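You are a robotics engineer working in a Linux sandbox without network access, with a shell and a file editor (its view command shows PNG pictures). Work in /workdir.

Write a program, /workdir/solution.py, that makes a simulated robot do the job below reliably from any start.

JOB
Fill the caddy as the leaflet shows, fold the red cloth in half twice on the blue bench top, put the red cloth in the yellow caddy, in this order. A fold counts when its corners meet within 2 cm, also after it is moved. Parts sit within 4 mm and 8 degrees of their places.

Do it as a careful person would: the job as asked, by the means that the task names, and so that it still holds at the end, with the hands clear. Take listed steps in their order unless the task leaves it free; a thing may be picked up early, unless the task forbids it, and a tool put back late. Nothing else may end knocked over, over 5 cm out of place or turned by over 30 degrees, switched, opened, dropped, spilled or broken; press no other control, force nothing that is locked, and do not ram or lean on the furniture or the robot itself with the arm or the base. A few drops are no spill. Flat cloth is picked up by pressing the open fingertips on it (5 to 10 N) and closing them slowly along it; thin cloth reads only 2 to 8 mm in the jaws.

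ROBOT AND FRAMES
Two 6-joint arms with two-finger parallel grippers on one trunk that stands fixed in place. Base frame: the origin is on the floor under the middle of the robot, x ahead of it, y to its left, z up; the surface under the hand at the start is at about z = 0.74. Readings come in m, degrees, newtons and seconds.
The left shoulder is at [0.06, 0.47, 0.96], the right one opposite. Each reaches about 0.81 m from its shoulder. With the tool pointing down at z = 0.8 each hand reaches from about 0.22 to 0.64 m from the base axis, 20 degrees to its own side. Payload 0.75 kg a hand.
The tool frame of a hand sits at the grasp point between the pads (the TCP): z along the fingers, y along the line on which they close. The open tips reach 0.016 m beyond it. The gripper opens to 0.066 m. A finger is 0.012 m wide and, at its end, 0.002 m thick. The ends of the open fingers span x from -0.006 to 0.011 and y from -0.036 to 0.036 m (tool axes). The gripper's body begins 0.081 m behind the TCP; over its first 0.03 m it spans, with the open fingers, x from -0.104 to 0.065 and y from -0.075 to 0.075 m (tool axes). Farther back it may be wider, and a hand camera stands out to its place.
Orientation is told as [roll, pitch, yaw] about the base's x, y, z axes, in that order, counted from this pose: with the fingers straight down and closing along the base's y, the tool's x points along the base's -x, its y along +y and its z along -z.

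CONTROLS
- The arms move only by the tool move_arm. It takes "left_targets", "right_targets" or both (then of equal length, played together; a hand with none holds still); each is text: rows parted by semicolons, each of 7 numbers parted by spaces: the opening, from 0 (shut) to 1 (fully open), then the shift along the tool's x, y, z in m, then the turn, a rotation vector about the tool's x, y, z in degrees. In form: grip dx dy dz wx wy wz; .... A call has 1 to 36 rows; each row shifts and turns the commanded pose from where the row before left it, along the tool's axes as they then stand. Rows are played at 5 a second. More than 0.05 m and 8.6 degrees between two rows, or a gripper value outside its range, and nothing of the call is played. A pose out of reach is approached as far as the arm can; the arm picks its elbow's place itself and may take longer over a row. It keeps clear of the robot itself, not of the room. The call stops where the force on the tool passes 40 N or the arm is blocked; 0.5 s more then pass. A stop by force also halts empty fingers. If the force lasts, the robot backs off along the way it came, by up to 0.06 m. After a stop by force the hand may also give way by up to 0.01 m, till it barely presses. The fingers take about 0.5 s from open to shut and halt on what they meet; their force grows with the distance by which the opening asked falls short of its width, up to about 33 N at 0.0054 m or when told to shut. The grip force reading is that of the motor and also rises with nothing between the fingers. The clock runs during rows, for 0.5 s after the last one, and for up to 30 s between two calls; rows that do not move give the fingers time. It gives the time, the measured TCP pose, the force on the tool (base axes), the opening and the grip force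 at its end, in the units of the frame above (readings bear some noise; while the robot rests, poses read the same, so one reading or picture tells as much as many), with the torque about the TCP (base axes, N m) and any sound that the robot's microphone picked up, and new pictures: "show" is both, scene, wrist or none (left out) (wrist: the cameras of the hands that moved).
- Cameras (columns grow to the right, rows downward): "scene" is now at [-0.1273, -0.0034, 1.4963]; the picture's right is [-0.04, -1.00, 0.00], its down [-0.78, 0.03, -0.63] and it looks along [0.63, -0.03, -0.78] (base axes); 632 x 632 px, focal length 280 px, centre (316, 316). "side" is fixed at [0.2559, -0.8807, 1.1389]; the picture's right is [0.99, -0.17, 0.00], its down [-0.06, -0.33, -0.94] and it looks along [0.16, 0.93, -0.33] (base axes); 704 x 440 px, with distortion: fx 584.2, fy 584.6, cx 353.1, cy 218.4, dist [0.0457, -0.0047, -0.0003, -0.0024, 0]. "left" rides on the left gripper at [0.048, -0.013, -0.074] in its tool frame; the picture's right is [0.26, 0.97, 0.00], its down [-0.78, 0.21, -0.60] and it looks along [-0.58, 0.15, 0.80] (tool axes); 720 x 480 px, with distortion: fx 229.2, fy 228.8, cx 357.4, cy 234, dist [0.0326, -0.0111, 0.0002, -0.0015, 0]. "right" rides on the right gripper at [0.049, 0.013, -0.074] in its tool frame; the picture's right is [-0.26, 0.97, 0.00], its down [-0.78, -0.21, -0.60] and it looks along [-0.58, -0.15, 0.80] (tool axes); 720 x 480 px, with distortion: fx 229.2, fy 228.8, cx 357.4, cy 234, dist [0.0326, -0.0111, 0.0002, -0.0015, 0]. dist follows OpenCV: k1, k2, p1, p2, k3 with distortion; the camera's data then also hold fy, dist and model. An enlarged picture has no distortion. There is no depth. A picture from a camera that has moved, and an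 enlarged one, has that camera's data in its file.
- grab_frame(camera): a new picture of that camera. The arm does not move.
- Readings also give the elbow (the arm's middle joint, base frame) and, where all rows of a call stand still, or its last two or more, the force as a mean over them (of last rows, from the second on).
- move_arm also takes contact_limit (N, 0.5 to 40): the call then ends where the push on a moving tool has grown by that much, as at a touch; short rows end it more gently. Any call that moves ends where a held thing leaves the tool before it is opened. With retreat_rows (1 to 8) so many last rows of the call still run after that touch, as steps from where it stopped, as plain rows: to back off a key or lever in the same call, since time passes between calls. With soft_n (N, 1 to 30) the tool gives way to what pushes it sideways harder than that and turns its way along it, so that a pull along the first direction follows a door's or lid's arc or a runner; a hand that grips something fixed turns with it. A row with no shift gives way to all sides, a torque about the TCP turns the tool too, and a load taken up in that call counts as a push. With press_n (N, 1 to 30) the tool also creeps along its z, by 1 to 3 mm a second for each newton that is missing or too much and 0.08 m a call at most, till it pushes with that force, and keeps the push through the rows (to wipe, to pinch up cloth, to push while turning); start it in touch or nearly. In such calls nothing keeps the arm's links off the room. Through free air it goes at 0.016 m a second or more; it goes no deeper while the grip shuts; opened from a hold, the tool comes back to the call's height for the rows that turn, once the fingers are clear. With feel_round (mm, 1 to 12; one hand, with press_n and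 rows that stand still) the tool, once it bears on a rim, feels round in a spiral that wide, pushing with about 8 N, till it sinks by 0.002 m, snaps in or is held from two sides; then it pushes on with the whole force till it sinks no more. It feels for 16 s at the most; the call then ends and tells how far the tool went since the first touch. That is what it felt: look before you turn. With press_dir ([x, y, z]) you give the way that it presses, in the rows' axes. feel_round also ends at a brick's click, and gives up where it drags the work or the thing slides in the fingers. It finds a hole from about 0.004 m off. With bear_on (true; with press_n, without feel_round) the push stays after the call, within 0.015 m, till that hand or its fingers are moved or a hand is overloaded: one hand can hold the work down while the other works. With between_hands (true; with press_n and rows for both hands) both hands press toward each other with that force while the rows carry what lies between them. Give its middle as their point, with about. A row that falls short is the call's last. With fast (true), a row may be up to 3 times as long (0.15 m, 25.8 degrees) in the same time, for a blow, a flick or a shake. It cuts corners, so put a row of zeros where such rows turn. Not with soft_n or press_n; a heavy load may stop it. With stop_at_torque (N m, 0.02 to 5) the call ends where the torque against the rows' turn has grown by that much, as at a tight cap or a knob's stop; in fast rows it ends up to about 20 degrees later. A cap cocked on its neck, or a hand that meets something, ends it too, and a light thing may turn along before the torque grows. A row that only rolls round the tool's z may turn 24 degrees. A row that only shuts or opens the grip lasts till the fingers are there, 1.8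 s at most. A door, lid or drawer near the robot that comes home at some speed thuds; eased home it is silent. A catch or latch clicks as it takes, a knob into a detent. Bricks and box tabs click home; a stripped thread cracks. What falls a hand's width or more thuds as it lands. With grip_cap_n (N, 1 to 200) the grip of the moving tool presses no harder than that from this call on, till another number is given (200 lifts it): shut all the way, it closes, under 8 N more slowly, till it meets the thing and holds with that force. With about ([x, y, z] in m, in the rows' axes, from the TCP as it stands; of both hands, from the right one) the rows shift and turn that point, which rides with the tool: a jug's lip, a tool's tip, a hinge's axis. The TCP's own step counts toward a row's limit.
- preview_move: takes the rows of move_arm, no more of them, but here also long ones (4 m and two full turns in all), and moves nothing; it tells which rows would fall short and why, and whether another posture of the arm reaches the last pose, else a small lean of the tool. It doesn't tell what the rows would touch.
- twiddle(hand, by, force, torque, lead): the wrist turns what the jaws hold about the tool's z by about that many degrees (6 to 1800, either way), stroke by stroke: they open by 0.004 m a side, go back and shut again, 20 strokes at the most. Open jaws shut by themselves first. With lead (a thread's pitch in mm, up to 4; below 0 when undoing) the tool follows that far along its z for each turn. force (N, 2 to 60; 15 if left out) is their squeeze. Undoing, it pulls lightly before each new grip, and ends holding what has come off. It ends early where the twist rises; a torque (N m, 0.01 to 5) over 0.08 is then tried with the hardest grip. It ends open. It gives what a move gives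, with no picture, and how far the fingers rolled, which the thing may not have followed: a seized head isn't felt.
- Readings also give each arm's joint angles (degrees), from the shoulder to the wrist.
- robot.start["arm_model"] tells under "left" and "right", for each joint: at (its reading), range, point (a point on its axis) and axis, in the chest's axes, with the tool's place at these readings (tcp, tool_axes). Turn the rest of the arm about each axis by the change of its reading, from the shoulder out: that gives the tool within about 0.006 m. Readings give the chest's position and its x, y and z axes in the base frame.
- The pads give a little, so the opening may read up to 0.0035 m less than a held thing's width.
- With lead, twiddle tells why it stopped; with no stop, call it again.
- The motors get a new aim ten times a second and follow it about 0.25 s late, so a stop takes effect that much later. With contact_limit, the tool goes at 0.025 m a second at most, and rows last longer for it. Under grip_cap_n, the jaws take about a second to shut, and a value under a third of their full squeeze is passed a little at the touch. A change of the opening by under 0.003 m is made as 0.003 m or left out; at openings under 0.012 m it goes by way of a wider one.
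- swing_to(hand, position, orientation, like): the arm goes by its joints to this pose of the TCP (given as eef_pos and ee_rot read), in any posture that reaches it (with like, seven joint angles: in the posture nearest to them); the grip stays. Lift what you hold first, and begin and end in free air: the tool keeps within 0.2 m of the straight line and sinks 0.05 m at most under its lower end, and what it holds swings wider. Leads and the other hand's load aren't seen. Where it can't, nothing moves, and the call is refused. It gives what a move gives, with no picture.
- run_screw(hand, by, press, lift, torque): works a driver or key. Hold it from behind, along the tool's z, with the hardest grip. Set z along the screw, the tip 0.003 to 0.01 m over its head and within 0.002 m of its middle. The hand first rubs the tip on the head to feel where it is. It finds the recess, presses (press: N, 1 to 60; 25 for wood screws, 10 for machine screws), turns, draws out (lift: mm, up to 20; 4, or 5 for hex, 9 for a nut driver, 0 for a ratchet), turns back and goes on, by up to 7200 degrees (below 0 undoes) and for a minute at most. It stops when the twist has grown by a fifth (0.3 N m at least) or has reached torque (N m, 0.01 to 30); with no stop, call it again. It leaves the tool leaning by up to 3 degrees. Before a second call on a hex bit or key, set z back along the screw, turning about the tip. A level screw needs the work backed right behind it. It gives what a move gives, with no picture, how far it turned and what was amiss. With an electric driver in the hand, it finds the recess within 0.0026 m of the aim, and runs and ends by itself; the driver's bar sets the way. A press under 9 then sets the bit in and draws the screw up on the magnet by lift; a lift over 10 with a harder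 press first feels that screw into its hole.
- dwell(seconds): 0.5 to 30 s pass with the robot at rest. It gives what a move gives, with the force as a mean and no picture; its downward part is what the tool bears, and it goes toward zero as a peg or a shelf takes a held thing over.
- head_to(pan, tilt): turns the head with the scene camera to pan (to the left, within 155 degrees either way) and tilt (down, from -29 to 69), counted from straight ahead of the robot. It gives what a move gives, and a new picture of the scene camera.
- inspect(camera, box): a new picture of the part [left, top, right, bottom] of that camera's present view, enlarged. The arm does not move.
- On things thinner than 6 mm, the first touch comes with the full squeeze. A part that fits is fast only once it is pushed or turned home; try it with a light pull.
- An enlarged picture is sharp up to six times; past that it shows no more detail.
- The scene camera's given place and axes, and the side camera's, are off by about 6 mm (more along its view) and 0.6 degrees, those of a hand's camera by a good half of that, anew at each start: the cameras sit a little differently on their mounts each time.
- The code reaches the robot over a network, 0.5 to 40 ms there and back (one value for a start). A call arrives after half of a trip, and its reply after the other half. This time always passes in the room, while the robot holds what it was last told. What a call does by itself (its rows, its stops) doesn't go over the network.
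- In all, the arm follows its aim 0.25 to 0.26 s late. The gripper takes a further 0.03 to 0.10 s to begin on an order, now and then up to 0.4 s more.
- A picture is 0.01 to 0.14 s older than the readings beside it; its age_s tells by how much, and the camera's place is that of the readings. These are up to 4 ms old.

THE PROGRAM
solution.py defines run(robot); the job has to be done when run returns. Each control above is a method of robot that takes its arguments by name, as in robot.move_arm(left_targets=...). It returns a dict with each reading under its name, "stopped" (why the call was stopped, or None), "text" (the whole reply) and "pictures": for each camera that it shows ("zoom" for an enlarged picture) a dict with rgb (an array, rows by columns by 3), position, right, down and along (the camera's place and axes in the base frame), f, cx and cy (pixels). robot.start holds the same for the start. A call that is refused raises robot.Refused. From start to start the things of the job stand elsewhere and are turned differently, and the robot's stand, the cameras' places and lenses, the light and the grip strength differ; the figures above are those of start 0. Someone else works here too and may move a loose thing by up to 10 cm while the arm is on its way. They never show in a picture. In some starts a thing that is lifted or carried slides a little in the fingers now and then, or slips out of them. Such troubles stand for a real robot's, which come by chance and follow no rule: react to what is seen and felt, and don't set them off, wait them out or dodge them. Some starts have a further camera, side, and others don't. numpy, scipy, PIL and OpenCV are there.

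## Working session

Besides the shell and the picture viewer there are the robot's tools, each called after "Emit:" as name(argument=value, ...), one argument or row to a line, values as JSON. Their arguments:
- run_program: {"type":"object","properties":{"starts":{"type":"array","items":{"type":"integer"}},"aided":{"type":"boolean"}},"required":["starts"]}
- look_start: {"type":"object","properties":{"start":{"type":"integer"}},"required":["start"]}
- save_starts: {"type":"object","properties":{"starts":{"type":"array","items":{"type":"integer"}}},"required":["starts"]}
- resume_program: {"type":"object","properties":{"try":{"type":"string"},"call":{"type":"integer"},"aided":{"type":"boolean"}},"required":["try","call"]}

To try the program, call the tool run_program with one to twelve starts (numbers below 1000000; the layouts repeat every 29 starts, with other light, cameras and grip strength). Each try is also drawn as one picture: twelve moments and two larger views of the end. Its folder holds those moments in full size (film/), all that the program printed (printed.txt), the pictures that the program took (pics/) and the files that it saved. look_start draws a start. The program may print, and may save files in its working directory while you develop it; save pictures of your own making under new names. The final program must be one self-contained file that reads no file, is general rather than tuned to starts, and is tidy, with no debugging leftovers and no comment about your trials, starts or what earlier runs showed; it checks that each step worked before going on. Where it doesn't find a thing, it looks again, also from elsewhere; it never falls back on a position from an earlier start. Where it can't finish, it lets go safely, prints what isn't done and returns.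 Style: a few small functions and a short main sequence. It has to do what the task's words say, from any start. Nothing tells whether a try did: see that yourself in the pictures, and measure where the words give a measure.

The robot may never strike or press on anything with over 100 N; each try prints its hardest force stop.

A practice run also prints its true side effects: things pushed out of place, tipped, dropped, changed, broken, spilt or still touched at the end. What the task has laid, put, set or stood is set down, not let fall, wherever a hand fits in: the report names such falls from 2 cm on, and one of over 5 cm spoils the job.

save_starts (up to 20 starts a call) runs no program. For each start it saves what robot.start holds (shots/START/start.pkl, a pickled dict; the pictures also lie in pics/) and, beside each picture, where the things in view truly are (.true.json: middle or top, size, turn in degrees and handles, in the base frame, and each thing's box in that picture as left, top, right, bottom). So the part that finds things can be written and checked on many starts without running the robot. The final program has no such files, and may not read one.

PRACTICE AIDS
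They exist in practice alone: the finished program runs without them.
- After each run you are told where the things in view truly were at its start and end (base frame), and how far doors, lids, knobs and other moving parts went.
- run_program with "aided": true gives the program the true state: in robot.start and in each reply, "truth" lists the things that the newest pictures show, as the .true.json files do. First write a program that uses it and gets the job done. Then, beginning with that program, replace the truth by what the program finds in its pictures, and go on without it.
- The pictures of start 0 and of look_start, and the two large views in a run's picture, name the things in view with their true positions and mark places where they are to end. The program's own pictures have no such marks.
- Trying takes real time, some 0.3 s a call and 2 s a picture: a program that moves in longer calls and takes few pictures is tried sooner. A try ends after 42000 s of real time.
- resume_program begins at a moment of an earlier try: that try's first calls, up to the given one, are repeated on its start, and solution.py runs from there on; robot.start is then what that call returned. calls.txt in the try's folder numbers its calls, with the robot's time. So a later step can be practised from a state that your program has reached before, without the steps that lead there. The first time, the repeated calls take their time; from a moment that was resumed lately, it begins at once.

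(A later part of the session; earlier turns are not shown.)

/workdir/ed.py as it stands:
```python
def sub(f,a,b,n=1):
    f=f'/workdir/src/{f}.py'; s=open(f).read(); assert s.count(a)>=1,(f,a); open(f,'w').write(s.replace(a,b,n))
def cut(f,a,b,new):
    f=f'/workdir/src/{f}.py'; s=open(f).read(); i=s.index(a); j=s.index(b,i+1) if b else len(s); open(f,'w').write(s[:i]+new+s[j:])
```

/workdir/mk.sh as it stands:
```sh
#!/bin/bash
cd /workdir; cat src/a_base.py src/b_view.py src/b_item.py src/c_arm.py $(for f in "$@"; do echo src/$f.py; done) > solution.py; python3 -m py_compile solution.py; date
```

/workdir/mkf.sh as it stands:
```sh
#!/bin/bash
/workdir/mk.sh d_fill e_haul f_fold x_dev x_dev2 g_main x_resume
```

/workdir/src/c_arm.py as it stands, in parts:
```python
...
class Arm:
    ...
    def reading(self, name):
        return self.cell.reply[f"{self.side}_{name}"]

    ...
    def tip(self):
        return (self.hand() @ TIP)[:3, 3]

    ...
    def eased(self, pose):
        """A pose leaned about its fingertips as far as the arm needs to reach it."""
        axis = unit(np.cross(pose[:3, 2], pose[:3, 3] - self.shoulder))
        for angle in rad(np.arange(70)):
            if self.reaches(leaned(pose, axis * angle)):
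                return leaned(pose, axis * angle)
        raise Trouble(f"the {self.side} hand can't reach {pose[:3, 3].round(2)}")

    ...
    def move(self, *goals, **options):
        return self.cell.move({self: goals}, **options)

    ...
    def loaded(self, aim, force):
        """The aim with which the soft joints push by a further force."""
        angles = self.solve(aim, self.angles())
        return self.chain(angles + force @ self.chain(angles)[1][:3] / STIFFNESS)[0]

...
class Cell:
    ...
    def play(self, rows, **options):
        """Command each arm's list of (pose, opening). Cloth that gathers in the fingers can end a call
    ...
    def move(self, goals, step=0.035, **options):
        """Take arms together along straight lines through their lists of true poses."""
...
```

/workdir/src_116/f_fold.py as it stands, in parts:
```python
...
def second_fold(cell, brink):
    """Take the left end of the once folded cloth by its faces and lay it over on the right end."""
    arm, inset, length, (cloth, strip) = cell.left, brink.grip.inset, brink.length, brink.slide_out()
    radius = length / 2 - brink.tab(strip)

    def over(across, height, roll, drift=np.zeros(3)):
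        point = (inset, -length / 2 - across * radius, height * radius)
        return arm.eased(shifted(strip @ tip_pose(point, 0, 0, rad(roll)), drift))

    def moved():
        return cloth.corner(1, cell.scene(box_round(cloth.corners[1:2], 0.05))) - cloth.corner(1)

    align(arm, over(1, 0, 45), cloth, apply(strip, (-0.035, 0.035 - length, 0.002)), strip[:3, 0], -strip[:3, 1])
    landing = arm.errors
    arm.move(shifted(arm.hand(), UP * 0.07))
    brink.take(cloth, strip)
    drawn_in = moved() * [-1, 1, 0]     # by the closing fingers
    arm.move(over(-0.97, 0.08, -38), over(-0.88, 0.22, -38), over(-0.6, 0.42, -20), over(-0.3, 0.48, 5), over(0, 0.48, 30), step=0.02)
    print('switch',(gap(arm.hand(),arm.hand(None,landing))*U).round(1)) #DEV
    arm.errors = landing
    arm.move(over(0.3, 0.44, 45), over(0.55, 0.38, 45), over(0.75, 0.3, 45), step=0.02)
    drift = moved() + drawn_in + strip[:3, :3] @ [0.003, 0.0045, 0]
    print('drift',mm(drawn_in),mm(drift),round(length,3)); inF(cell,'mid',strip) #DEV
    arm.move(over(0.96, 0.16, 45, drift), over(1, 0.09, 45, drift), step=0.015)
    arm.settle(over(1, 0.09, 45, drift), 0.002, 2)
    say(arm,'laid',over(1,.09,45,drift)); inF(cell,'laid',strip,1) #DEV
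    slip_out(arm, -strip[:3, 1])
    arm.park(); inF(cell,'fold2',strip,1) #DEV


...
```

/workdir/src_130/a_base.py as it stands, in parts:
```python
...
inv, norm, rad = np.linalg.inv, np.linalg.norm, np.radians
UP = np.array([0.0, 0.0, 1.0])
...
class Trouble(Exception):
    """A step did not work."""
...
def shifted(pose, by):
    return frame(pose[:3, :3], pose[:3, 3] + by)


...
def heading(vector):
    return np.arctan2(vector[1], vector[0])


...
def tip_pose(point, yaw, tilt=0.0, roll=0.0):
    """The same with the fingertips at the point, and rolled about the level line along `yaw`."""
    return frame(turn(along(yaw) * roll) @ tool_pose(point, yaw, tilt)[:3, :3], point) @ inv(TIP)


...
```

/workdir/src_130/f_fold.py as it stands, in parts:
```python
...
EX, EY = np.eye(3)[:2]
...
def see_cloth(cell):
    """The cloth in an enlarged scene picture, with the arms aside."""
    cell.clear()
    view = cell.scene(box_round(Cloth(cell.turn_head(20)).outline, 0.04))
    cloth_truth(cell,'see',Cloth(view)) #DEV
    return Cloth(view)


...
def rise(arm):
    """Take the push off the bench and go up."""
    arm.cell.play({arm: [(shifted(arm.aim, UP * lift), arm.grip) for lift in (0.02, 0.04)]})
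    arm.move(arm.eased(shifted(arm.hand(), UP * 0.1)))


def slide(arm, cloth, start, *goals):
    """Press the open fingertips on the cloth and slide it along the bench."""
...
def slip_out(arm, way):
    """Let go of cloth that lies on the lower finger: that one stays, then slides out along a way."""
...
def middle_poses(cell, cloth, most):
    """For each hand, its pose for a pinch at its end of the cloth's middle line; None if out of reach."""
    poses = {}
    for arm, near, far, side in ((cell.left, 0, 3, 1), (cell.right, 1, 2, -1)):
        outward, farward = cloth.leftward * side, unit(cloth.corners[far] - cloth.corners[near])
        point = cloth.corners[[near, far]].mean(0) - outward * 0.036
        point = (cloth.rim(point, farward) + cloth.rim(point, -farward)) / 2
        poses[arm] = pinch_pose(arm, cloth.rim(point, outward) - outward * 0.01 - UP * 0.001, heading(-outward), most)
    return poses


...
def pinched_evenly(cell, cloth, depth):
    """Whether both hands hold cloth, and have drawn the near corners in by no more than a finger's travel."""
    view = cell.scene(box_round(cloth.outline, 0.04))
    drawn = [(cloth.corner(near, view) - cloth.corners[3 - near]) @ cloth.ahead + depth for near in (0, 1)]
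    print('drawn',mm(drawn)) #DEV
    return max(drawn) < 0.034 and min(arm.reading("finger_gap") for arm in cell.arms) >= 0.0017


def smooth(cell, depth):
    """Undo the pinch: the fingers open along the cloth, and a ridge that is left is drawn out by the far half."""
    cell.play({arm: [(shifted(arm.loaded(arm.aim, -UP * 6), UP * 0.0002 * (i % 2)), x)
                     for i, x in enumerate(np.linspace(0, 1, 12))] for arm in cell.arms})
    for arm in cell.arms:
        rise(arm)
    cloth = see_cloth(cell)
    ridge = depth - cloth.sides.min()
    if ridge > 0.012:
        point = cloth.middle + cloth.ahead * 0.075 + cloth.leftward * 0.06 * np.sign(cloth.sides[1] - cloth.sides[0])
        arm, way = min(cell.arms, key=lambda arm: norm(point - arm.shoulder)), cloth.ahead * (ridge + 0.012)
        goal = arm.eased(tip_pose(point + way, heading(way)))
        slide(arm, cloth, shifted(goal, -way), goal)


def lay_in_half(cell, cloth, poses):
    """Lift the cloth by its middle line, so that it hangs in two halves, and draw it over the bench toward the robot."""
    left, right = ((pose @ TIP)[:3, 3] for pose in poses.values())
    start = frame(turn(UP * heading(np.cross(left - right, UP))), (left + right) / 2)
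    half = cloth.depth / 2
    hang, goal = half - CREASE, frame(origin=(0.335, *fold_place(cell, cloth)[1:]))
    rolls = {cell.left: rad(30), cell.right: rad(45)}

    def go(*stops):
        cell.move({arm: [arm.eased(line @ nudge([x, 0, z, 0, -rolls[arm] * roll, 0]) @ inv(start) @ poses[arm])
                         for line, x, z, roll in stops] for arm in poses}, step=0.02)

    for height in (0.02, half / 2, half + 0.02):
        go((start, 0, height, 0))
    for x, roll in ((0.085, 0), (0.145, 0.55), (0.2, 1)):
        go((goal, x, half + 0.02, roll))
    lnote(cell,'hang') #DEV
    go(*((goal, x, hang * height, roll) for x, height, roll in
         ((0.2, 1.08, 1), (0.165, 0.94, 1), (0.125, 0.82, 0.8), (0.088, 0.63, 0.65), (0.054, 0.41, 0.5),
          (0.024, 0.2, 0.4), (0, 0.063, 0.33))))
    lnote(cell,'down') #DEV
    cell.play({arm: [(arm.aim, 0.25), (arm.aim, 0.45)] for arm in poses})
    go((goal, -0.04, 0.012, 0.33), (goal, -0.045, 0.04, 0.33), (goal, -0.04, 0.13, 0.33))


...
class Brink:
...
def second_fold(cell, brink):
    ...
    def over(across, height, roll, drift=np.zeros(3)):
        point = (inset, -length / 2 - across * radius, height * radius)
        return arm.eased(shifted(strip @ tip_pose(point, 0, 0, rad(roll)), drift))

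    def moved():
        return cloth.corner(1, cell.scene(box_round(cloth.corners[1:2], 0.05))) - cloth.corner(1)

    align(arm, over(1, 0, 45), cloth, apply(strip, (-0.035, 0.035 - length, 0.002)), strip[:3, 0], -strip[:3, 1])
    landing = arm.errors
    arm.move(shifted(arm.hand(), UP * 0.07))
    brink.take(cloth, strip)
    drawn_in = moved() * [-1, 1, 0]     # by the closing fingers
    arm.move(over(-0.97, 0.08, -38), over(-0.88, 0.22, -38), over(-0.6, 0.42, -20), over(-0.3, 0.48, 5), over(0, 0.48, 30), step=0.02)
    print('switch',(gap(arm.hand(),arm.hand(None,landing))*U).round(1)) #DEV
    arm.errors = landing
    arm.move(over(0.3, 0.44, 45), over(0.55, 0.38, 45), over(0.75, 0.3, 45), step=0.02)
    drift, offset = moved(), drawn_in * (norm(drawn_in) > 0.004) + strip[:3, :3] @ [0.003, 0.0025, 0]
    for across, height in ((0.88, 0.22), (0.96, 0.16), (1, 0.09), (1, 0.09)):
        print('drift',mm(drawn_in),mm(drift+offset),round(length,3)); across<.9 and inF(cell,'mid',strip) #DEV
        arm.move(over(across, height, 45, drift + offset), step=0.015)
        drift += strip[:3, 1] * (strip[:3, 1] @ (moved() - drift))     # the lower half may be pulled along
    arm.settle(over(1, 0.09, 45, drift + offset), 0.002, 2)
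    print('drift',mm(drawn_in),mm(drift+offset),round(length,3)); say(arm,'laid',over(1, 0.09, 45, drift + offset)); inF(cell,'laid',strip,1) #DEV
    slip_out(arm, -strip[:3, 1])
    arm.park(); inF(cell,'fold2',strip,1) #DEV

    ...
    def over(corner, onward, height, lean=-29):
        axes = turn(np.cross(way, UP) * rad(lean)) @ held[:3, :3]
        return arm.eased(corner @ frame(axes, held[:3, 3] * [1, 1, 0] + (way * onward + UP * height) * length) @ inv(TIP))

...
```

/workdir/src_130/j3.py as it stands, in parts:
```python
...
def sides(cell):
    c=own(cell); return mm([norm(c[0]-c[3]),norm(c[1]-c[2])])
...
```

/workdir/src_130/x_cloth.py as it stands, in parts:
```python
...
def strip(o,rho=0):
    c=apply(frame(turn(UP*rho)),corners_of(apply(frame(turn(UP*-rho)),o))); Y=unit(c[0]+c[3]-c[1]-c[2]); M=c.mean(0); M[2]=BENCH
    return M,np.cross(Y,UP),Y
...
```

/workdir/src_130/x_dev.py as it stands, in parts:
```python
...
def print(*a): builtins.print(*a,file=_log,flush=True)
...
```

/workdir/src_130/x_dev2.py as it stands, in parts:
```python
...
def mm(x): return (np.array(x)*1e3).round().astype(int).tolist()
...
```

```bash
cd /workdir && cp -r src src_136 && cat > p5.py <<'E'
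from ed import *
sub('f_fold','''    for arm, near, far, side in ((cell.left, 0, 3, 1), (cell.right, 1, 2, -1)):''','''    for arm, near, far, side, inset in ((cell.left, 0, 3, 1, 0.0125), (cell.right, 1, 2, -1, 0.01)):''')
sub('f_fold','outward * 0.01 - UP','outward * inset - UP')
sub('f_fold','''and have drawn the near corners in by no more than a finger's travel."""''','''and have drawn the near corners in by about a finger's travel."""''')
sub('f_fold','''    return max(drawn) < 0.034 and min(''','''    return drawn[0] > 0.015 and max(drawn) < 0.034 and min(''')
cut('f_fold','def smooth(','def lay_in_half','''def unpinch(cell):
    """Open the fingers along the cloth, and go up."""
    cell.play({arm: [(shifted(arm.loaded(arm.aim, -UP * 6), UP * 0.0002 * (i % 2)), x)
                     for i, x in enumerate(np.linspace(0, 1, 12))] for arm in cell.arms})
    for arm in cell.arms:
        rise(arm)


def smoothed(cell, depth):
    """The cloth as it lies once a ridge, if there is one, has been drawn out by the far half."""
    cloth = see_cloth(cell)
    ridge = depth - cloth.sides.min()
    if ridge < 0.012:
        return cloth
    point = cloth.middle + cloth.ahead * 0.075 + cloth.leftward * 0.06 * np.sign(cloth.sides[1] - cloth.sides[0])
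    arm, way = min(cell.arms, key=lambda arm: norm(point - arm.shoulder)), cloth.ahead * (ridge + 0.012)
    goal = arm.eased(tip_pose(point + way, heading(way)))
    slide(arm, cloth, shifted(goal, -way), goal)
    return see_cloth(cell)


''')
sub('f_fold','''        cloth = see_cloth(cell)
        poses = middle_poses''','''        cloth = smoothed(cell, depth)
        poses = middle_poses''')
sub('f_fold','''        smooth(cell, depth)
''','''        unpinch(cell)
''')
sub('f_fold','''    drawn_in = moved() * [-1, 1, 0]     # by the closing fingers
''','''    drawn_in = moved().clip(-0.004, 0.004)      # by the closing fingers
    offset = drawn_in * [-1, 2, 0] + [0.003, brink.y + 0.006 - arm.tip()[1], 0]
''')
sub('f_fold','''    drift, offset = moved(), drawn_in * (norm(drawn_in) > 0.004) + strip[:3, :3] @ [0.003, 0.0025, 0]
''','''    drift = moved()
    print('offset',mm(offset)) #DEV
''')
E
python3 p5.py && ./mkf.sh && sed -n '/^def second_fold/,/^# ---/p' src/f_fold.py | grep -v DEV
```

```text
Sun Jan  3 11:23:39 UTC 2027
def second_fold(cell, brink):
    """Take the left end of the once folded cloth by its faces and lay it over on the right end."""
    arm, inset, length, (cloth, strip) = cell.left, brink.grip.inset, brink.length, brink.slide_out()
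    radius = length / 2 - brink.tab(strip)

    def over(across, height, roll, drift=np.zeros(3)):
        point = (inset, -length / 2 - across * radius, height * radius)
        return arm.eased(shifted(strip @ tip_pose(point, 0, 0, rad(roll)), drift))

    def moved():
        return cloth.corner(1, cell.scene(box_round(cloth.corners[1:2], 0.05))) - cloth.corner(1)

    align(arm, over(1, 0, 45), cloth, apply(strip, (-0.035, 0.035 - length, 0.002)), strip[:3, 0], -strip[:3, 1])
    landing = arm.errors
    arm.move(shifted(arm.hand(), UP * 0.07))
    brink.take(cloth, strip)
    drawn_in = moved().clip(-0.004, 0.004)      # by the closing fingers
    offset = drawn_in * [-1, 2, 0] + [0.003, brink.y + 0.006 - arm.tip()[1], 0]
    arm.move(over(-0.97, 0.08, -38), over(-0.88, 0.22, -38), over(-0.6, 0.42, -20), over(-0.3, 0.48, 5), over(0, 0.48, 30), step=0.02)
    arm.errors = landing
    arm.move(over(0.3, 0.44, 45), over(0.55, 0.38, 45), over(0.75, 0.3, 45), step=0.02)
    drift = moved()
    for across, height in ((0.88, 0.22), (0.96, 0.16), (1, 0.09), (1, 0.09)):
        arm.move(over(across, height, 45, drift + offset), step=0.015)
        drift += strip[:3, 1] * (strip[:3, 1] @ (moved() - drift))     # the lower half may be pulled along
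    arm.settle(over(1, 0.09, 45, drift + offset), 0.002, 2)
    slip_out(arm, -strip[:3, 1])


# ---------------------------------------------------------------- putting the cloth in the caddy
```

```bash
cd /workdir && cat > p6.py <<'E'
from ed import *
sub('f_fold','''    arm.move(over(-0.97, 0.08, -38), over(-0.88, 0.22, -38), over(-0.6, 0.42, -20), over(-0.3, 0.48, 5), over(0, 0.48, 30), step=0.02)
''','''    ascent = [over(-0.97, 0.08, -38), over(-0.88, 0.22, -38), over(-0.6, 0.42, -20), over(-0.3, 0.48, 5), over(0, 0.48, 30)]
    arm.move(*ascent, step=0.02)
    print('apex',arm.reading("finger_gap")) #DEV
    if arm.reading("finger_gap") < brink.grip.least:
        arm.move(*ascent[::-1], step=0.02)
        slip_out(arm, EY)
        raise Trouble("a layer of the cloth has slipped out of the fingers")
''')
E
python3 p6.py && ./mkf.sh
```

```text
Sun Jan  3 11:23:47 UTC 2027
```

Emit:
run_program(
  starts=[261,262,263,264,266,267,268,269,270,271,272,273],
  aided=true,
)

```text
start 261: the program ran to its end; ended at 793 s after 684 calls; force stops 0; side effects: none; picture: runs/137_start261/film.png
truly, at the start (base frame, m): red capped bottle middle [0.466, -0.406, 0.782], turned 95.0 degrees; green capped bottle middle [0.276, -0.023, 0.782], turned 20.0 degrees; blue capped bottle middle [0.278, -0.134, 0.782], turned -75.0 degrees; purple capped bottle middle [0.255, -0.233, 0.782], turned -173.0 degrees; small spirit bottle middle [0.432, -0.023, 0.785], turned -126.0 degrees; thermometer case middle [0.602, 0.0, 0.807], turned -98.0 degrees; black labelling marker middle [0.609, 0.048, 0.807], turned -98.0 degrees; red cloth middle [0.384, 0.258, 0.741], its own corners [[0.206, 0.435, 0.741], [0.256, 0.056, 0.742], [0.553, 0.086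, 0.741], [0.503, 0.464, 0.741]], 100% lying open; blue bench top top [0.56, 0.105, 0.74], turned -90.0 degrees; yellow caddy top [0.455, -0.172, 0.745], turned -90.0 degrees; yellow caddy middle [0.455, -0.2, 0.757], turned -90.0 degrees; pen stand middle [0.606, 0.024, 0.755], turned -98.0 degrees
truly, at the end (base frame, m): red capped bottle middle [0.369, -0.309, 0.787], turned 116.0 degrees; green capped bottle middle [0.416, -0.306, 0.787], turned -14.0 degrees; blue capped bottle middle [0.463, -0.303, 0.787], turned -113.0 degrees; purple capped bottle middle [0.511, -0.3, 0.787], turned 170.0 degrees; small spirit bottle middle [0.548, -0.298, 0.789], turned -111.0 degrees; thermometer case middle [0.576, -0.28, 0.807], turned -178.0 degrees; black labelling marker middle [0.579, -0.314, 0.808], turned -144.0 degrees; red cloth middle [0.453, -0.183, 0.756], its own corners [[0.524, -0.103, 0.758], [0.514, -0.094, 0.746], [0.529, -0.097, 0.748], [0.516, -0.101, 0.75]], 26% lying open; blue bench top top [0.56, 0.105, 0.74], turned -90.0 degrees; yellow caddy top [0.461, -0.175, 0.745], turned -87.0 degrees; blue cool pack middle [0.31, -0.905, 0.748], turned -6.0 degrees

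start 262: the program ran to its end; ended at 814 s after 684 calls; force stops 0; side effects: none; picture: runs/137_start262/film.png
truly, at the start (base frame, m): red capped bottle middle [0.308, -0.314, 0.782], turned -110.0 degrees; green capped bottle middle [0.263, -0.097, 0.782], turned -115.0 degrees; blue capped bottle middle [0.271, -0.213, 0.782], turned -103.0 degrees; purple capped bottle middle [0.295, -0.425, 0.782], turned 11.0 degrees; small spirit bottle middle [0.258, -0.034, 0.785], turned 154.0 degrees; thermometer case middle [0.597, 0.004, 0.807], turned -104.0 degrees; black labelling marker middle [0.609, 0.05, 0.807], turned -104.0 degrees; red cloth middle [0.398, 0.266, 0.741], its own corners [[0.214, 0.437, 0.741], [0.277, 0.059, 0.742], [0.573, 0.1, 0.741], [0.51, 0.477, 0.741]], 100% lying open; blue bench top top [0.56, 0.105, 0.74], turned -90.0 degrees; yellow caddy top [0.537, -0.219, 0.745], turned -163.0 degrees; yellow caddy middle [0.51, -0.227, 0.757], turned -163.0 degrees; pen stand middle [0.603, 0.027, 0.755], turned -104.0 degrees
truly, at the end (base frame, m): red capped bottle middle [0.395, -0.161, 0.787], turned -134.0 degrees; green capped bottle middle [0.408, -0.206, 0.787], turned -136.0 degrees; blue capped bottle middle [0.42, -0.251, 0.787], turned -116.0 degrees; purple capped bottle middle [0.433, -0.297, 0.787], turned 30.0 degrees; small spirit bottle middle [0.442, -0.334, 0.789], turned 100.0 degrees; thermometer case middle [0.468, -0.358, 0.807], turned -151.0 degrees; black labelling marker middle [0.435, -0.367, 0.808], turned -152.0 degrees; red cloth middle [0.548, -0.231, 0.752], its own corners [[0.647, -0.282, 0.752], [0.649, -0.272, 0.746], [0.648, -0.282, 0.746], [0.647, -0.277, 0.75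]], 27% lying open; blue bench top top [0.56, 0.105, 0.74], turned -90.0 degrees; yellow caddy top [0.545, -0.222, 0.745], turned -164.0 degrees; blue cool pack middle [0.31, -0.905, 0.748], turned -6.0 degrees

start 263: the program ran to its end; ended at 657 s after 572 calls; force stops 0; side effects: none; picture: runs/137_start263/film.png
truly, at the start (base frame, m): red capped bottle middle [0.282, -0.304, 0.782], turned -56.0 degrees; green capped bottle middle [0.397, -0.052, 0.782], turned 5.0 degrees; blue capped bottle middle [0.316, -0.368, 0.782], turned 23.0 degrees; purple capped bottle middle [0.464, -0.014, 0.782], turned 4.0 degrees; small spirit bottle middle [0.246, -0.028, 0.785], turned -48.0 degrees; thermometer case middle [0.563, -0.085, 0.807], turned -83.0 degrees; black labelling marker middle [0.558, -0.037, 0.807], turned -83.0 degrees; red cloth middle [0.399, 0.239, 0.741], its own corners [[0.241, 0.434, 0.741], [0.25, 0.052, 0.742], [0.549, 0.05, 0.741], [0.539, 0.432, 0.741]], 100% lying open; blue bench top top [0.56, 0.105, 0.74], turned -90.0 degrees; yellow caddy top [0.516, -0.311, 0.745], turned 104.0 degrees; yellow caddy middle [0.509, -0.284, 0.757], turned 104.0 degrees; pen stand middle [0.561, -0.061, 0.755], turned -83.0 degrees
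truly, at the end (base frame, m): red capped bottle middle [0.608, -0.191, 0.787], turned -26.0 degrees; green capped bottle middle [0.56, -0.196, 0.787], turned 41.0 degrees; blue capped bottle middle [0.514, -0.199, 0.787], turned 83.0 degrees; purple capped bottle middle [0.466, -0.203, 0.787], turned -24.0 degrees; small spirit bottle middle [0.43, -0.207, 0.789], turned -88.0 degrees; thermometer case middle [0.401, -0.227, 0.807], turned -94.0 degrees; black labelling marker middle [0.398, -0.193, 0.807], turned -93.0 degrees; red cloth middle [0.527, -0.325, 0.755], its own corners [[0.452, -0.411, 0.751], [0.459, -0.409, 0.746], [0.449, -0.407, 0.746], [0.455, -0.407, 0.749]], 25% lying open; blue bench top top [0.56, 0.105, 0.74], turned -90.0 degrees; yellow caddy top [0.52, -0.328, 0.745], turned 95.0 degrees; blue cool pack middle [0.31, -0.905, 0.748], turned -6.0 degrees

start 264: the program ran to its end; ended at 757 s after 654 calls; force stops 0; side effects: none; picture: runs/137_start264/film.png
truly, at the start (base frame, m): red capped bottle middle [0.372, -0.017, 0.782], turned 168.0 degrees; green capped bottle middle [0.303, -0.345, 0.782], turned -119.0 degrees; blue capped bottle middle [0.289, -0.28, 0.782], turned -164.0 degrees; purple capped bottle middle [0.263, -0.203, 0.782], turned 40.0 degrees; small spirit bottle middle [0.327, -0.192, 0.785], turned 102.0 degrees; thermometer case middle [0.637, 0.043, 0.807], turned -56.0 degrees; black labelling marker middle [0.61, 0.083, 0.807], turned -56.0 degrees; red cloth middle [0.385, 0.236, 0.741], its own corners [[0.221, 0.427, 0.741], [0.241, 0.045, 0.742], [0.539, 0.051, 0.741], [0.52, 0.432, 0.741]], 100% lying open; blue bench top top [0.56, 0.105, 0.74], turned -90.0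 degrees; yellow caddy top [0.55, -0.272, 0.745], turned 125.0 degrees; yellow caddy middle [0.534, -0.249, 0.757], turned 125.0 degrees; pen stand middle [0.624, 0.063, 0.755], turned -56.0 degrees
truly, at the end (base frame, m): red capped bottle middle [0.568, -0.11, 0.787], turned 133.0 degrees; green capped bottle middle [0.529, -0.134, 0.787], turned -173.0 degrees; blue capped bottle middle [0.489, -0.158, 0.787], turned 158.0 degrees; purple capped bottle middle [0.448, -0.182, 0.787], turned 20.0 degrees; small spirit bottle middle [0.416, -0.2, 0.789], turned 81.0 degrees; thermometer case middle [0.398, -0.232, 0.807], turned -94.0 degrees; black labelling marker middle [0.381, -0.2, 0.807], turned -94.0 degrees; red cloth middle [0.546, -0.269, 0.754], its own corners [[0.525, -0.379, 0.751], [0.539, -0.373, 0.746], [0.528, -0.38, 0.746], [0.531, -0.374, 0.749]], 26% lying open; blue bench top top [0.56, 0.105, 0.74], turned -90.0 degrees; yellow caddy top [0.549, -0.271, 0.745], turned 120.0 degrees; blue cool pack middle [0.31, -0.905, 0.748], turned -6.0 degrees

start 266: the program ran to its end; ended at 837 s after 674 calls; force stops 0; side effects: none; picture: runs/137_start266/film.png
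truly, at the start (base frame, m): red capped bottle middle [0.425, -0.064, 0.782], turned -15.0 degrees; green capped bottle middle [0.255, -0.274, 0.782], turned 129.0 degrees; blue capped bottle middle [0.324, -0.402, 0.782], turned 24.0 degrees; purple capped bottle middle [0.341, -0.031, 0.782], turned 10.0 degrees; small spirit bottle middle [0.258, -0.141, 0.785], turned -146.0 degrees; thermometer case middle [0.545, -0.059, 0.807], turned -55.0 degrees; black labelling marker middle [0.518, -0.02, 0.807], turned -55.0 degrees; red cloth middle [0.401, 0.272, 0.741], its own corners [[0.262, 0.482, 0.741], [0.234, 0.1, 0.742], [0.531, 0.069, 0.741], [0.559, 0.45, 0.741]], 100% lying open; blue bench top top [0.56, 0.105, 0.74], turned -90.0 degrees; yellow caddy top [0.507, -0.285, 0.745], turned 81.0 degrees; yellow caddy middle [0.511, -0.257, 0.757], turned 81.0 degrees; pen stand middle [0.531, -0.039, 0.755], turned -55.0 degrees
truly, at the end (base frame, m): red capped bottle middle [0.629, -0.18, 0.787], turned -11.0 degrees; green capped bottle middle [0.583, -0.171, 0.787], turned 127.0 degrees; blue capped bottle middle [0.537, -0.162, 0.787], turned 61.0 degrees; purple capped bottle middle [0.49, -0.153, 0.787], turned -13.0 degrees; small spirit bottle middle [0.454, -0.147, 0.789], turned -171.0 degrees; thermometer case middle [0.422, -0.158, 0.807], turned -67.0 degrees; black labelling marker middle [0.428, -0.124, 0.808], turned -67.0 degrees; red cloth middle [0.5, -0.29, 0.754], its own corners [[0.412, -0.355, 0.751], [0.422, -0.356, 0.746], [0.414, -0.357, 0.747], [0.419, -0.355, 0.749]], 26% lying open; blue bench top top [0.56, 0.105, 0.74], turned -90.0 degrees; yellow caddy top [0.507, -0.288, 0.745], turned 79.0 degrees; blue cool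 pack middle [0.31, -0.905, 0.748], turned -6.0 degrees

start 267: the program ran to its end; ended at 729 s after 635 calls; force stops 0; side effects: none; picture: runs/137_start267/film.png
truly, at the start (base frame, m): red capped bottle middle [0.347, -0.332, 0.782], turned 48.0 degrees; green capped bottle middle [0.399, -0.254, 0.782], turned -22.0 degrees; blue capped bottle middle [0.354, -0.482, 0.782], turned -89.0 degrees; purple capped bottle middle [0.318, -0.593, 0.782], turned -29.0 degrees; small spirit bottle middle [0.311, -0.209, 0.785], turned -120.0 degrees; thermometer case middle [0.661, -0.174, 0.807], turned -106.0 degrees; black labelling marker middle [0.674, -0.128, 0.807], turned -106.0 degrees; red cloth middle [0.455, 0.02, 0.741], its own corners [[0.285, 0.205, 0.741], [0.318, -0.176, 0.742], [0.616, -0.159, 0.741], [0.583, 0.221, 0.741]], 100% lying open; blue bench top top [0.61, -0.095, 0.74], turned -90.0 degrees; yellow caddy top [0.574, -0.518, 0.745], turned 119.0 degrees; yellow caddy middle [0.56, -0.494, 0.757], turned 119.0 degrees
truly, at the end (base frame, m): red capped bottle middle [0.626, -0.377, 0.787], turned 13.0 degrees; green capped bottle middle [0.582, -0.394, 0.787], turned -68.0 degrees; blue capped bottle middle [0.537, -0.411, 0.787], turned -103.0 degrees; purple capped bottle middle [0.494, -0.429, 0.787], turned -8.0 degrees; small spirit bottle middle [0.46, -0.443, 0.789], turned -168.0 degrees; thermometer case middle [0.438, -0.47, 0.807], turned -128.0 degrees; black labelling marker middle [0.425, -0.438, 0.808], turned -105.0 degrees; red cloth middle [0.593, -0.523, 0.753], its own corners [[0.544, -0.62, 0.751], [0.552, -0.624, 0.746], [0.54, -0.626, 0.747], [0.551, -0.617, 0.749]],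 27% lying open; blue bench top top [0.61, -0.095, 0.74], turned -90.0 degrees; yellow caddy top [0.58, -0.532, 0.745], turned 112.0 degrees

start 268: the program ran to its end; ended at 668 s after 603 calls; force stops 0; side effects: none; picture: runs/137_start268/film.png
truly, at the start (base frame, m): red capped bottle middle [0.364, -0.163, 0.782], turned 6.0 degrees; green capped bottle middle [0.26, -0.416, 0.782], turned 12.0 degrees; blue capped bottle middle [0.33, -0.567, 0.782], turned -50.0 degrees; purple capped bottle middle [0.254, -0.258, 0.782], turned 51.0 degrees; small spirit bottle middle [0.254, -0.187, 0.785], turned 55.0 degrees; thermometer case middle [0.611, -0.166, 0.807], turned -106.0 degrees; black labelling marker middle [0.625, -0.12, 0.807], turned -106.0 degrees; red cloth middle [0.384, 0.06, 0.741], its own corners [[0.226, 0.256, 0.741], [0.234, -0.127, 0.742], [0.533, -0.13, 0.741], [0.525, 0.252, 0.741]], 100% lying open; blue bench top top [0.56, -0.045, 0.74], turned -90.0 degrees; yellow caddy top [0.455, -0.322, 0.745], turned -90.0 degrees; yellow caddy middle [0.455, -0.35, 0.757], turned -90.0 degrees; pen stand middle [0.618, -0.143, 0.755], turned -106.0 degrees; leaflet middle [0.754, 0.155, 0.873], turned -92.0 degrees
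truly, at the end (base frame, m): red capped bottle middle [0.353, -0.461, 0.787], turned -53.0 degrees; green capped bottle middle [0.399, -0.46, 0.787], turned -8.0 degrees; blue capped bottle middle [0.446, -0.461, 0.787], turned -41.0 degrees; purple capped bottle middle [0.493, -0.46, 0.787], turned 3.0 degrees; small spirit bottle middle [0.529, -0.46, 0.789], turned -48.0 degrees; thermometer case middle [0.559, -0.442, 0.807], turned -146.0 degrees; black labelling marker middle [0.56, -0.477, 0.808], turned -103.0 degrees; red cloth middle [0.44, -0.337, 0.752], its own corners [[0.517, -0.259, 0.751], [0.518, -0.26, 0.746], [0.527, -0.26, 0.747], [0.512, -0.262, 0.749]], 26% lying open; blue bench top top [0.56, -0.045, 0.74], turned -90.0 degrees; yellow caddy top [0.451, -0.332, 0.745], turned -90.0 degrees; yellow caddy middle [0.451, -0.36, 0.757], turned -90.0 degrees

start 269: the program ran to its end; ended at 823 s after 703 calls; force stops 0; side effects: none; picture: runs/137_start269/film.png
truly, at the start (base frame, m): red capped bottle middle [0.301, -0.214, 0.782], turned -134.0 degrees; green capped bottle middle [0.348, 0.022, 0.782], turned -23.0 degrees; blue capped bottle middle [0.331, -0.366, 0.782], turned 43.0 degrees; purple capped bottle middle [0.292, -0.295, 0.782], turned -166.0 degrees; small spirit bottle middle [0.321, -0.09, 0.785], turned 96.0 degrees; thermometer case middle [0.649, 0.074, 0.807], turned -92.0 degrees; black labelling marker middle [0.65, 0.122, 0.807], turned -92.0 degrees; red cloth middle [0.459, 0.298, 0.741], its own corners [[0.291, 0.485, 0.741], [0.32, 0.103, 0.742], [0.618, 0.117, 0.741], [0.589, 0.498, 0.741]], 100% lying open; blue bench top top [0.61, 0.155, 0.74], turned -90.0 degrees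; yellow caddy top [0.575, -0.189, 0.745], turned -130.0 degrees; yellow caddy middle [0.557, -0.21, 0.757], turned -130.0 degrees; pen stand middle [0.65, 0.098, 0.755], turned -92.0 degrees
truly, at the end (base frame, m): red capped bottle middle [0.444, -0.232, 0.787], turned -161.0 degrees; green capped bottle middle [0.482, -0.257, 0.787], turned -56.0 degrees; blue capped bottle middle [0.523, -0.282, 0.787], turned 47.0 degrees; purple capped bottle middle [0.563, -0.308, 0.787], turned -179.0 degrees; small spirit bottle middle [0.594, -0.328, 0.789], turned 83.0 degrees; thermometer case middle [0.629, -0.329, 0.807], turned -89.0 degrees; black labelling marker middle [0.609, -0.359, 0.808], turned -157.0 degrees; red cloth middle [0.605, -0.18, 0.754], its own corners [[0.703, -0.145, 0.753], [0.708, -0.148, 0.746], [0.708, -0.146, 0.747], [0.707, -0.14, 0.75]], 26% lying open; blue bench top top [0.61, 0.155, 0.74], turned -90.0 degrees; yellow caddy top [0.596, -0.177, 0.745], turned -123.0 degrees; blue cool pack middle [0.36, -0.855, 0.748], turned -6.0 degrees

start 270: the program ran to its end; ended at 759 s after 659 calls; force stops 0; side effects: none; picture: runs/137_start270/film.png
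truly, at the start (base frame, m): red capped bottle middle [0.308, -0.341, 0.782], turned 22.0 degrees; green capped bottle middle [0.327, -0.114, 0.782], turned 60.0 degrees; blue capped bottle middle [0.295, -0.469, 0.782], turned -121.0 degrees; purple capped bottle middle [0.396, -0.117, 0.782], turned -16.0 degrees; small spirit bottle middle [0.231, -0.137, 0.785], turned 102.0 degrees; thermometer case middle [0.635, -0.163, 0.807], turned -106.0 degrees; black labelling marker middle [0.648, -0.116, 0.807], turned -106.0 degrees; red cloth middle [0.41, 0.104, 0.741], its own corners [[0.246, 0.295, 0.741], [0.266, -0.088, 0.742], [0.565, -0.081, 0.741], [0.545, 0.301, 0.741]], 100% lying open; blue bench top top [0.56, 0.005, 0.74], turned -90.0 degrees; yellow caddy top [0.524, -0.359, 0.745], turned 179.0 degrees; yellow caddy middle [0.496, -0.358, 0.757], turned 179.0 degrees
truly, at the end (base frame, m): red capped bottle middle [0.399, -0.226, 0.787], turned 20.0 degrees; green capped bottle middle [0.392, -0.273, 0.787], turned 14.0 degrees; blue capped bottle middle [0.387, -0.32, 0.787], turned -107.0 degrees; purple capped bottle middle [0.38, -0.366, 0.787], turned -76.0 degrees; small spirit bottle middle [0.375, -0.403, 0.789], turned 34.0 degrees; thermometer case middle [0.389, -0.435, 0.807], turned -112.0 degrees; black labelling marker middle [0.354, -0.43, 0.808], turned -154.0 degrees; red cloth middle [0.504, -0.335, 0.754], its own corners [[0.574, -0.421, 0.751], [0.575, -0.414, 0.746], [0.575, -0.427, 0.747], [0.574, -0.416, 0.749]], 26% lying open; blue bench top top [0.56, 0.005, 0.74], turned -90.0 degrees; yellow caddy top [0.513, -0.342, 0.745], turned 172.0 degrees

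start 271: the program ran to its end; ended at 716 s after 669 calls; force stops 0; side effects: none; picture: runs/137_start271/film.png
truly, at the start (base frame, m): red capped bottle middle [0.289, -0.432, 0.782], turned -123.0 degrees; green capped bottle middle [0.248, -0.049, 0.782], turned 91.0 degrees; blue capped bottle middle [0.25, -0.113, 0.782], turned 57.0 degrees; purple capped bottle middle [0.268, -0.302, 0.782], turned 114.0 degrees; small spirit bottle middle [0.303, -0.028, 0.785], turned 63.0 degrees; thermometer case middle [0.599, -0.004, 0.807], turned -94.0 degrees; black labelling marker middle [0.602, 0.044, 0.807], turned -94.0 degrees; red cloth middle [0.41, 0.204, 0.741], its own corners [[0.246, 0.395, 0.741], [0.266, 0.012, 0.742], [0.565, 0.019, 0.741], [0.545, 0.401, 0.741]], 100% lying open; blue bench top top [0.56, 0.105, 0.74], turned -90.0 degrees; yellow caddy top [0.455, -0.172, 0.745], turned -90.0 degrees; yellow caddy middle [0.455, -0.2, 0.757], turned -90.0 degrees; pen stand middle [0.601, 0.02, 0.755], turned -94.0 degrees
truly, at the end (base frame, m): red capped bottle middle [0.357, -0.301, 0.787], turned -103.0 degrees; green capped bottle middle [0.402, -0.3, 0.787], turned 50.0 degrees; blue capped bottle middle [0.45, -0.301, 0.787], turned 16.0 degrees; purple capped bottle middle [0.497, -0.3, 0.787], turned 97.0 degrees; small spirit bottle middle [0.533, -0.3, 0.789], turned 71.0 degrees; thermometer case middle [0.516, -0.149, 0.753], turned -124.0 degrees; black labelling marker middle [0.564, -0.316, 0.808], turned -134.0 degrees; red cloth middle [0.41, 0.204, 0.741], its own corners [[0.246, 0.395, 0.741], [0.266, 0.012, 0.742], [0.565, 0.019, 0.741], [0.545, 0.401, 0.741]], 100% lying open;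 blue bench top top [0.56, 0.105, 0.74], turned -90.0 degrees; yellow caddy top [0.455, -0.172, 0.745], turned -90.0 degrees; blue cool pack middle [0.31, -0.905, 0.748], turned -6.0 degrees

start 272: the program ran to its end; ended at 948 s after 775 calls; force stops 0; side effects: none; picture: runs/137_start272/film.png
truly, at the start (base frame, m): red capped bottle middle [0.441, -0.057, 0.782], turned 107.0 degrees; green capped bottle middle [0.527, -0.088, 0.782], turned 82.0 degrees; blue capped bottle middle [0.258, -0.264, 0.782], turned -56.0 degrees; purple capped bottle middle [0.278, -0.095, 0.782], turned -170.0 degrees; small spirit bottle middle [0.366, -0.072, 0.785], turned -2.0 degrees; thermometer case middle [0.599, -0.009, 0.807], turned -98.0 degrees; black labelling marker middle [0.605, 0.039, 0.807], turned -98.0 degrees; red cloth middle [0.384, 0.208, 0.741], its own corners [[0.218, 0.397, 0.741], [0.242, 0.015, 0.742], [0.54, 0.025, 0.741], [0.517, 0.406, 0.741]], 100% lying open; blue bench top top [0.56, 0.105, 0.74], turned -90.0 degrees; yellow caddy top [0.48, -0.325, 0.745], turned 110.0 degrees; yellow caddy middle [0.471, -0.299, 0.757], turned 110.0 degrees; pen stand middle [0.602, 0.015, 0.755], turned -98.0 degrees; leaflet middle [0.757, 0.182, 0.873], turned -92.0 degrees
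truly, at the end (base frame, m): red capped bottle middle [0.537, -0.17, 0.787], turned 141.0 degrees; green capped bottle middle [0.493, -0.184, 0.787], turned 114.0 degrees; blue capped bottle middle [0.448, -0.2, 0.787], turned -14.0 degrees; purple capped bottle middle [0.404, -0.214, 0.787], turned 170.0 degrees; small spirit bottle middle [0.369, -0.227, 0.789], turned 8.0 degrees; thermometer case middle [0.346, -0.253, 0.807], turned -57.0 degrees; black labelling marker middle [0.335, -0.22, 0.808], turned -127.0 degrees; red cloth middle [0.484, -0.324, 0.751], its own corners [[0.43, -0.422, 0.751], [0.436, -0.422, 0.746], [0.427, -0.422, 0.747], [0.434, -0.416, 0.75]], 27% lying open; blue bench top top [0.56, 0.105, 0.74], turned -90.0 degrees; yellow caddy top [0.485, -0.323, 0.745], turned 109.0 degrees; blue cool pack middle [0.31, -0.905, 0.748], turned -6.0 degrees

start 273: the program ran to its end; ended at 769 s after 674 calls; force stops 0; side effects: none; picture: runs/137_start273/film.png
truly, at the start (base frame, m): red capped bottle middle [0.269, -0.446, 0.782], turned -63.0 degrees; green capped bottle middle [0.274, -0.356, 0.782], turned -107.0 degrees; blue capped bottle middle [0.263, -0.554, 0.782], turned -49.0 degrees; purple capped bottle middle [0.42, -0.227, 0.782], turned 9.0 degrees; small spirit bottle middle [0.35, -0.222, 0.785], turned 122.0 degrees; thermometer case middle [0.643, -0.229, 0.807], turned -94.0 degrees; black labelling marker middle [0.646, -0.181, 0.807], turned -94.0 degrees; red cloth middle [0.415, 0.072, 0.741], its own corners [[0.259, 0.269, 0.741], [0.263, -0.113, 0.742], [0.562, -0.119, 0.741], [0.558, 0.263, 0.741]], 100% lying open; blue bench top top [0.56, -0.095, 0.74], turned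 -90.0 degrees; yellow caddy top [0.467, -0.477, 0.745], turned 75.0 degrees; yellow caddy middle [0.474, -0.45, 0.757], turned 75.0 degrees; leaflet middle [0.682, 0.089, 0.873], turned -89.0 degrees; pen stand middle [0.645, -0.205, 0.755], turned -94.0 degrees
truly, at the end (base frame, m): red capped bottle middle [0.601, -0.397, 0.787], turned -22.0 degrees; green capped bottle middle [0.556, -0.382, 0.787], turned -89.0 degrees; blue capped bottle middle [0.511, -0.367, 0.787], turned 21.0 degrees; purple capped bottle middle [0.466, -0.352, 0.787], turned 3.0 degrees; small spirit bottle middle [0.431, -0.341, 0.789], turned 103.0 degrees; thermometer case middle [0.397, -0.348, 0.807], turned -74.0 degrees; black labelling marker middle [0.408, -0.315, 0.808], turned -121.0 degrees; red cloth middle [0.465, -0.482, 0.755], its own corners [[0.371, -0.543, 0.752], [0.383, -0.545, 0.746], [0.369, -0.54, 0.747], [0.376, -0.543, 0.75]], 26% lying open; blue bench top top [0.56, -0.095, 0.74], turned -90.0 degrees; yellow caddy top [0.467, -0.487, 0.745], turned 72.0 degrees; yellow caddy middle [0.475, -0.46, 0.757], turned 72.0 degrees
```

```bash
cd /workdir && python3 sm.py 137; python3 st2.py 137 | sed 's/, /,/g'
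```

```text
261 L0 ~th1 ~ma1 FILL@378 {431.2 stopped in row 10 (left hand): the} Q-1/1 f1:14/14 d[-3,3] f2:13 2h turn:13 hang:14 laid:16 in:21 bay:21 3h bay:18 The job is done.
262 L1 ~th1 ~ma1 FILL@362 {401.2 stopped in row 10 (right hand): th} Q-3/-4 f1:14/12 d[-1,0] f2:12 3h turn:12 hang:14 laid:15 in:10 bay:10 3h bay:12 The job is done.
263 L2 %re+ %ma+ FILL@319 {344.1 stopped in row 10 (left hand): the} Q-6/-2 f1:11/10 d[1,-1] f2:12 2h turn:11 hang:12 laid:12 in:8 bay:8 1h bay:10 The job is done.
264 L3 %re+ ~th2 ~ma1 FILL@389 {413.1 stopped in row 10 (right hand): th} Q4/9 f1:13/10 d[-1,-1] f2:14 2h turn:12 hang:15 laid:14 <nd has fallen short of its aim> bay:13 2h bay:16 The job is done.
266 L5 %gr+ %re- %re+ %th- %th- %th- %ma- FILL@481 {521.9 stopped in row 10 (left hand): the} Q8/2 f1:12/10 d[1,1] f2:11 1h turn:11 hang:15 laid:15 in:11 bay:11 2h bay:11 The job is done.
267 L6 %re+ ~th2 ~ma1 %ma- FILL@391 {413.8 stopped in row 10 (left hand): the} Q3/1 f1:12/12 d[-2,2] f2:12 1h turn:13 hang:12 laid:12 in:17 bay:17 1h bay:14 The job is done.
268 L7 FILL@308 {331.4 stopped in row 10 (right hand): th} Q2/3 f1:12/11 d[1,5] f2:15 2h turn:15 hang:13 laid:14 in:15 bay:15 1h bay:15 The job is done.
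269 L8 %pu+ %sp- ~th2 ~ma1 FILL@402 {443.7 stopped in row 10 (right hand): th} Q-5/-5 f1:12/10 d[-3,-1] f2:11 2h turn:12 hang:16 laid:15 in:9 bay:9 3h bay:9 The job is done.
270 L9 ~ma1 FILL@340 {364.9 stopped in row 10 (left hand): the} {365.9 stopped in row 1 (left hand): the } Q-5/-2 f1:14/15 d[1,-2] f2:15 3h turn:14 hang:15 laid:14 in:13 bay:13 2h bay:13 The job is done.
271 L10 %sp+ ~th2 <nd has fallen short of its aim> <thermometer is no longer there> <thermometer is no longer there> <nd has fallen short of its aim> ~ma1 <thermometer is no longer there> Stopped, because not in its hole: thermometer
272 L11 %re+ %sp- %sp- %sp- %sp- ~sp1 <spirit doesn't go into its hole> %sp+ ~th1 ~ma0 FILL@559 {584.9 stopped in row 10 (left hand): the} Q0/1 f1:13/11 d[-3,1] f2:14 2h turn:12 hang:13 laid:12 in:9 bay:9 2h bay:10 The job is done.
273 L12 %th- %th- %th- %ma- FILL@435 {458.2 stopped in row 10 (right hand): th} {459.2 stopped in row 1 (left hand): the } Q-6/-5 f1:13/14 d[1,0] f2:14 1h turn:14 hang:16 laid:14 in:14 bay:14 1h bay:15 The job is done.
137 261  Q [-1,1] pairs [5,-8] [-2,-12] tab [13,3] 0.0027 0.0023 z [10,5] d [-3,3] S 13 18 
137 262  Q [-3,-4] pairs [4,-10] [4,-11] tab [18,7] 0.0026 0.0023 z [9,4] d [-1,0] S 12 12 
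137 263  Q [-6,-2] pairs [2,-8] [3,-9] tab [22,13] 0.0027 0.0023 z [11,5] d [1,-1] S 12 10 
137 264  Q [4,9] pairs [1,-9] [2,-11] tab [17,6] 0.0027 0.0026 z [11,4] d [-1,-1] S 14 16 
137 266  Q [8,2] pairs [3,-8] [3,-9] tab [24,14] 0.0026 0.0022 z [6,4] d [1,1] S 11 11 
137 267  Q [3,1] pairs [2,-10] [-1,-12] tab [22,13] 0.0027 0.0023 z [7,4] d [-2,2] S 12 14 
137 268  Q [2,3] pairs [2,-9] [1,-11] tab [24,15] 0.0026 0.0022 z [8,5] d [1,5] S 15 15 
137 269  Q [-5,-5] pairs [6,-6] [3,-9] tab [18,10] 0.0029 0.0024 z [7,5] d [-3,-1] S 11 9 
137 270  Q [-5,-2] pairs [1,-11] [8,-12] tab [17,8] 0.0029 0.0023 z [8,4] d [1,-2] S 15 13 
137 272  Q [0,1] pairs [3,-9] [2,-10] tab [20,9] 0.0029 0.0025 z [12,4] d [-3,1] S 14 10 
137 273  Q [-6,-5] pairs [4,-9] [-2,-14] tab [15,6] 0.0027 0.0024 z [7,5] d [1,0] S 14 15 
11 d [-0.72727273  0.63636364] [1.71044434 1.96666433] tab [19.09090909  9.45454545] [3.44975745 3.70168601]
Q [-0.81818182 -0.09090909] [4.44804721 3.94172425]
P [  3.          -8.81818182   1.90909091 -10.90909091] [1.53741223 1.26621712 2.77831033 1.50481321]
```

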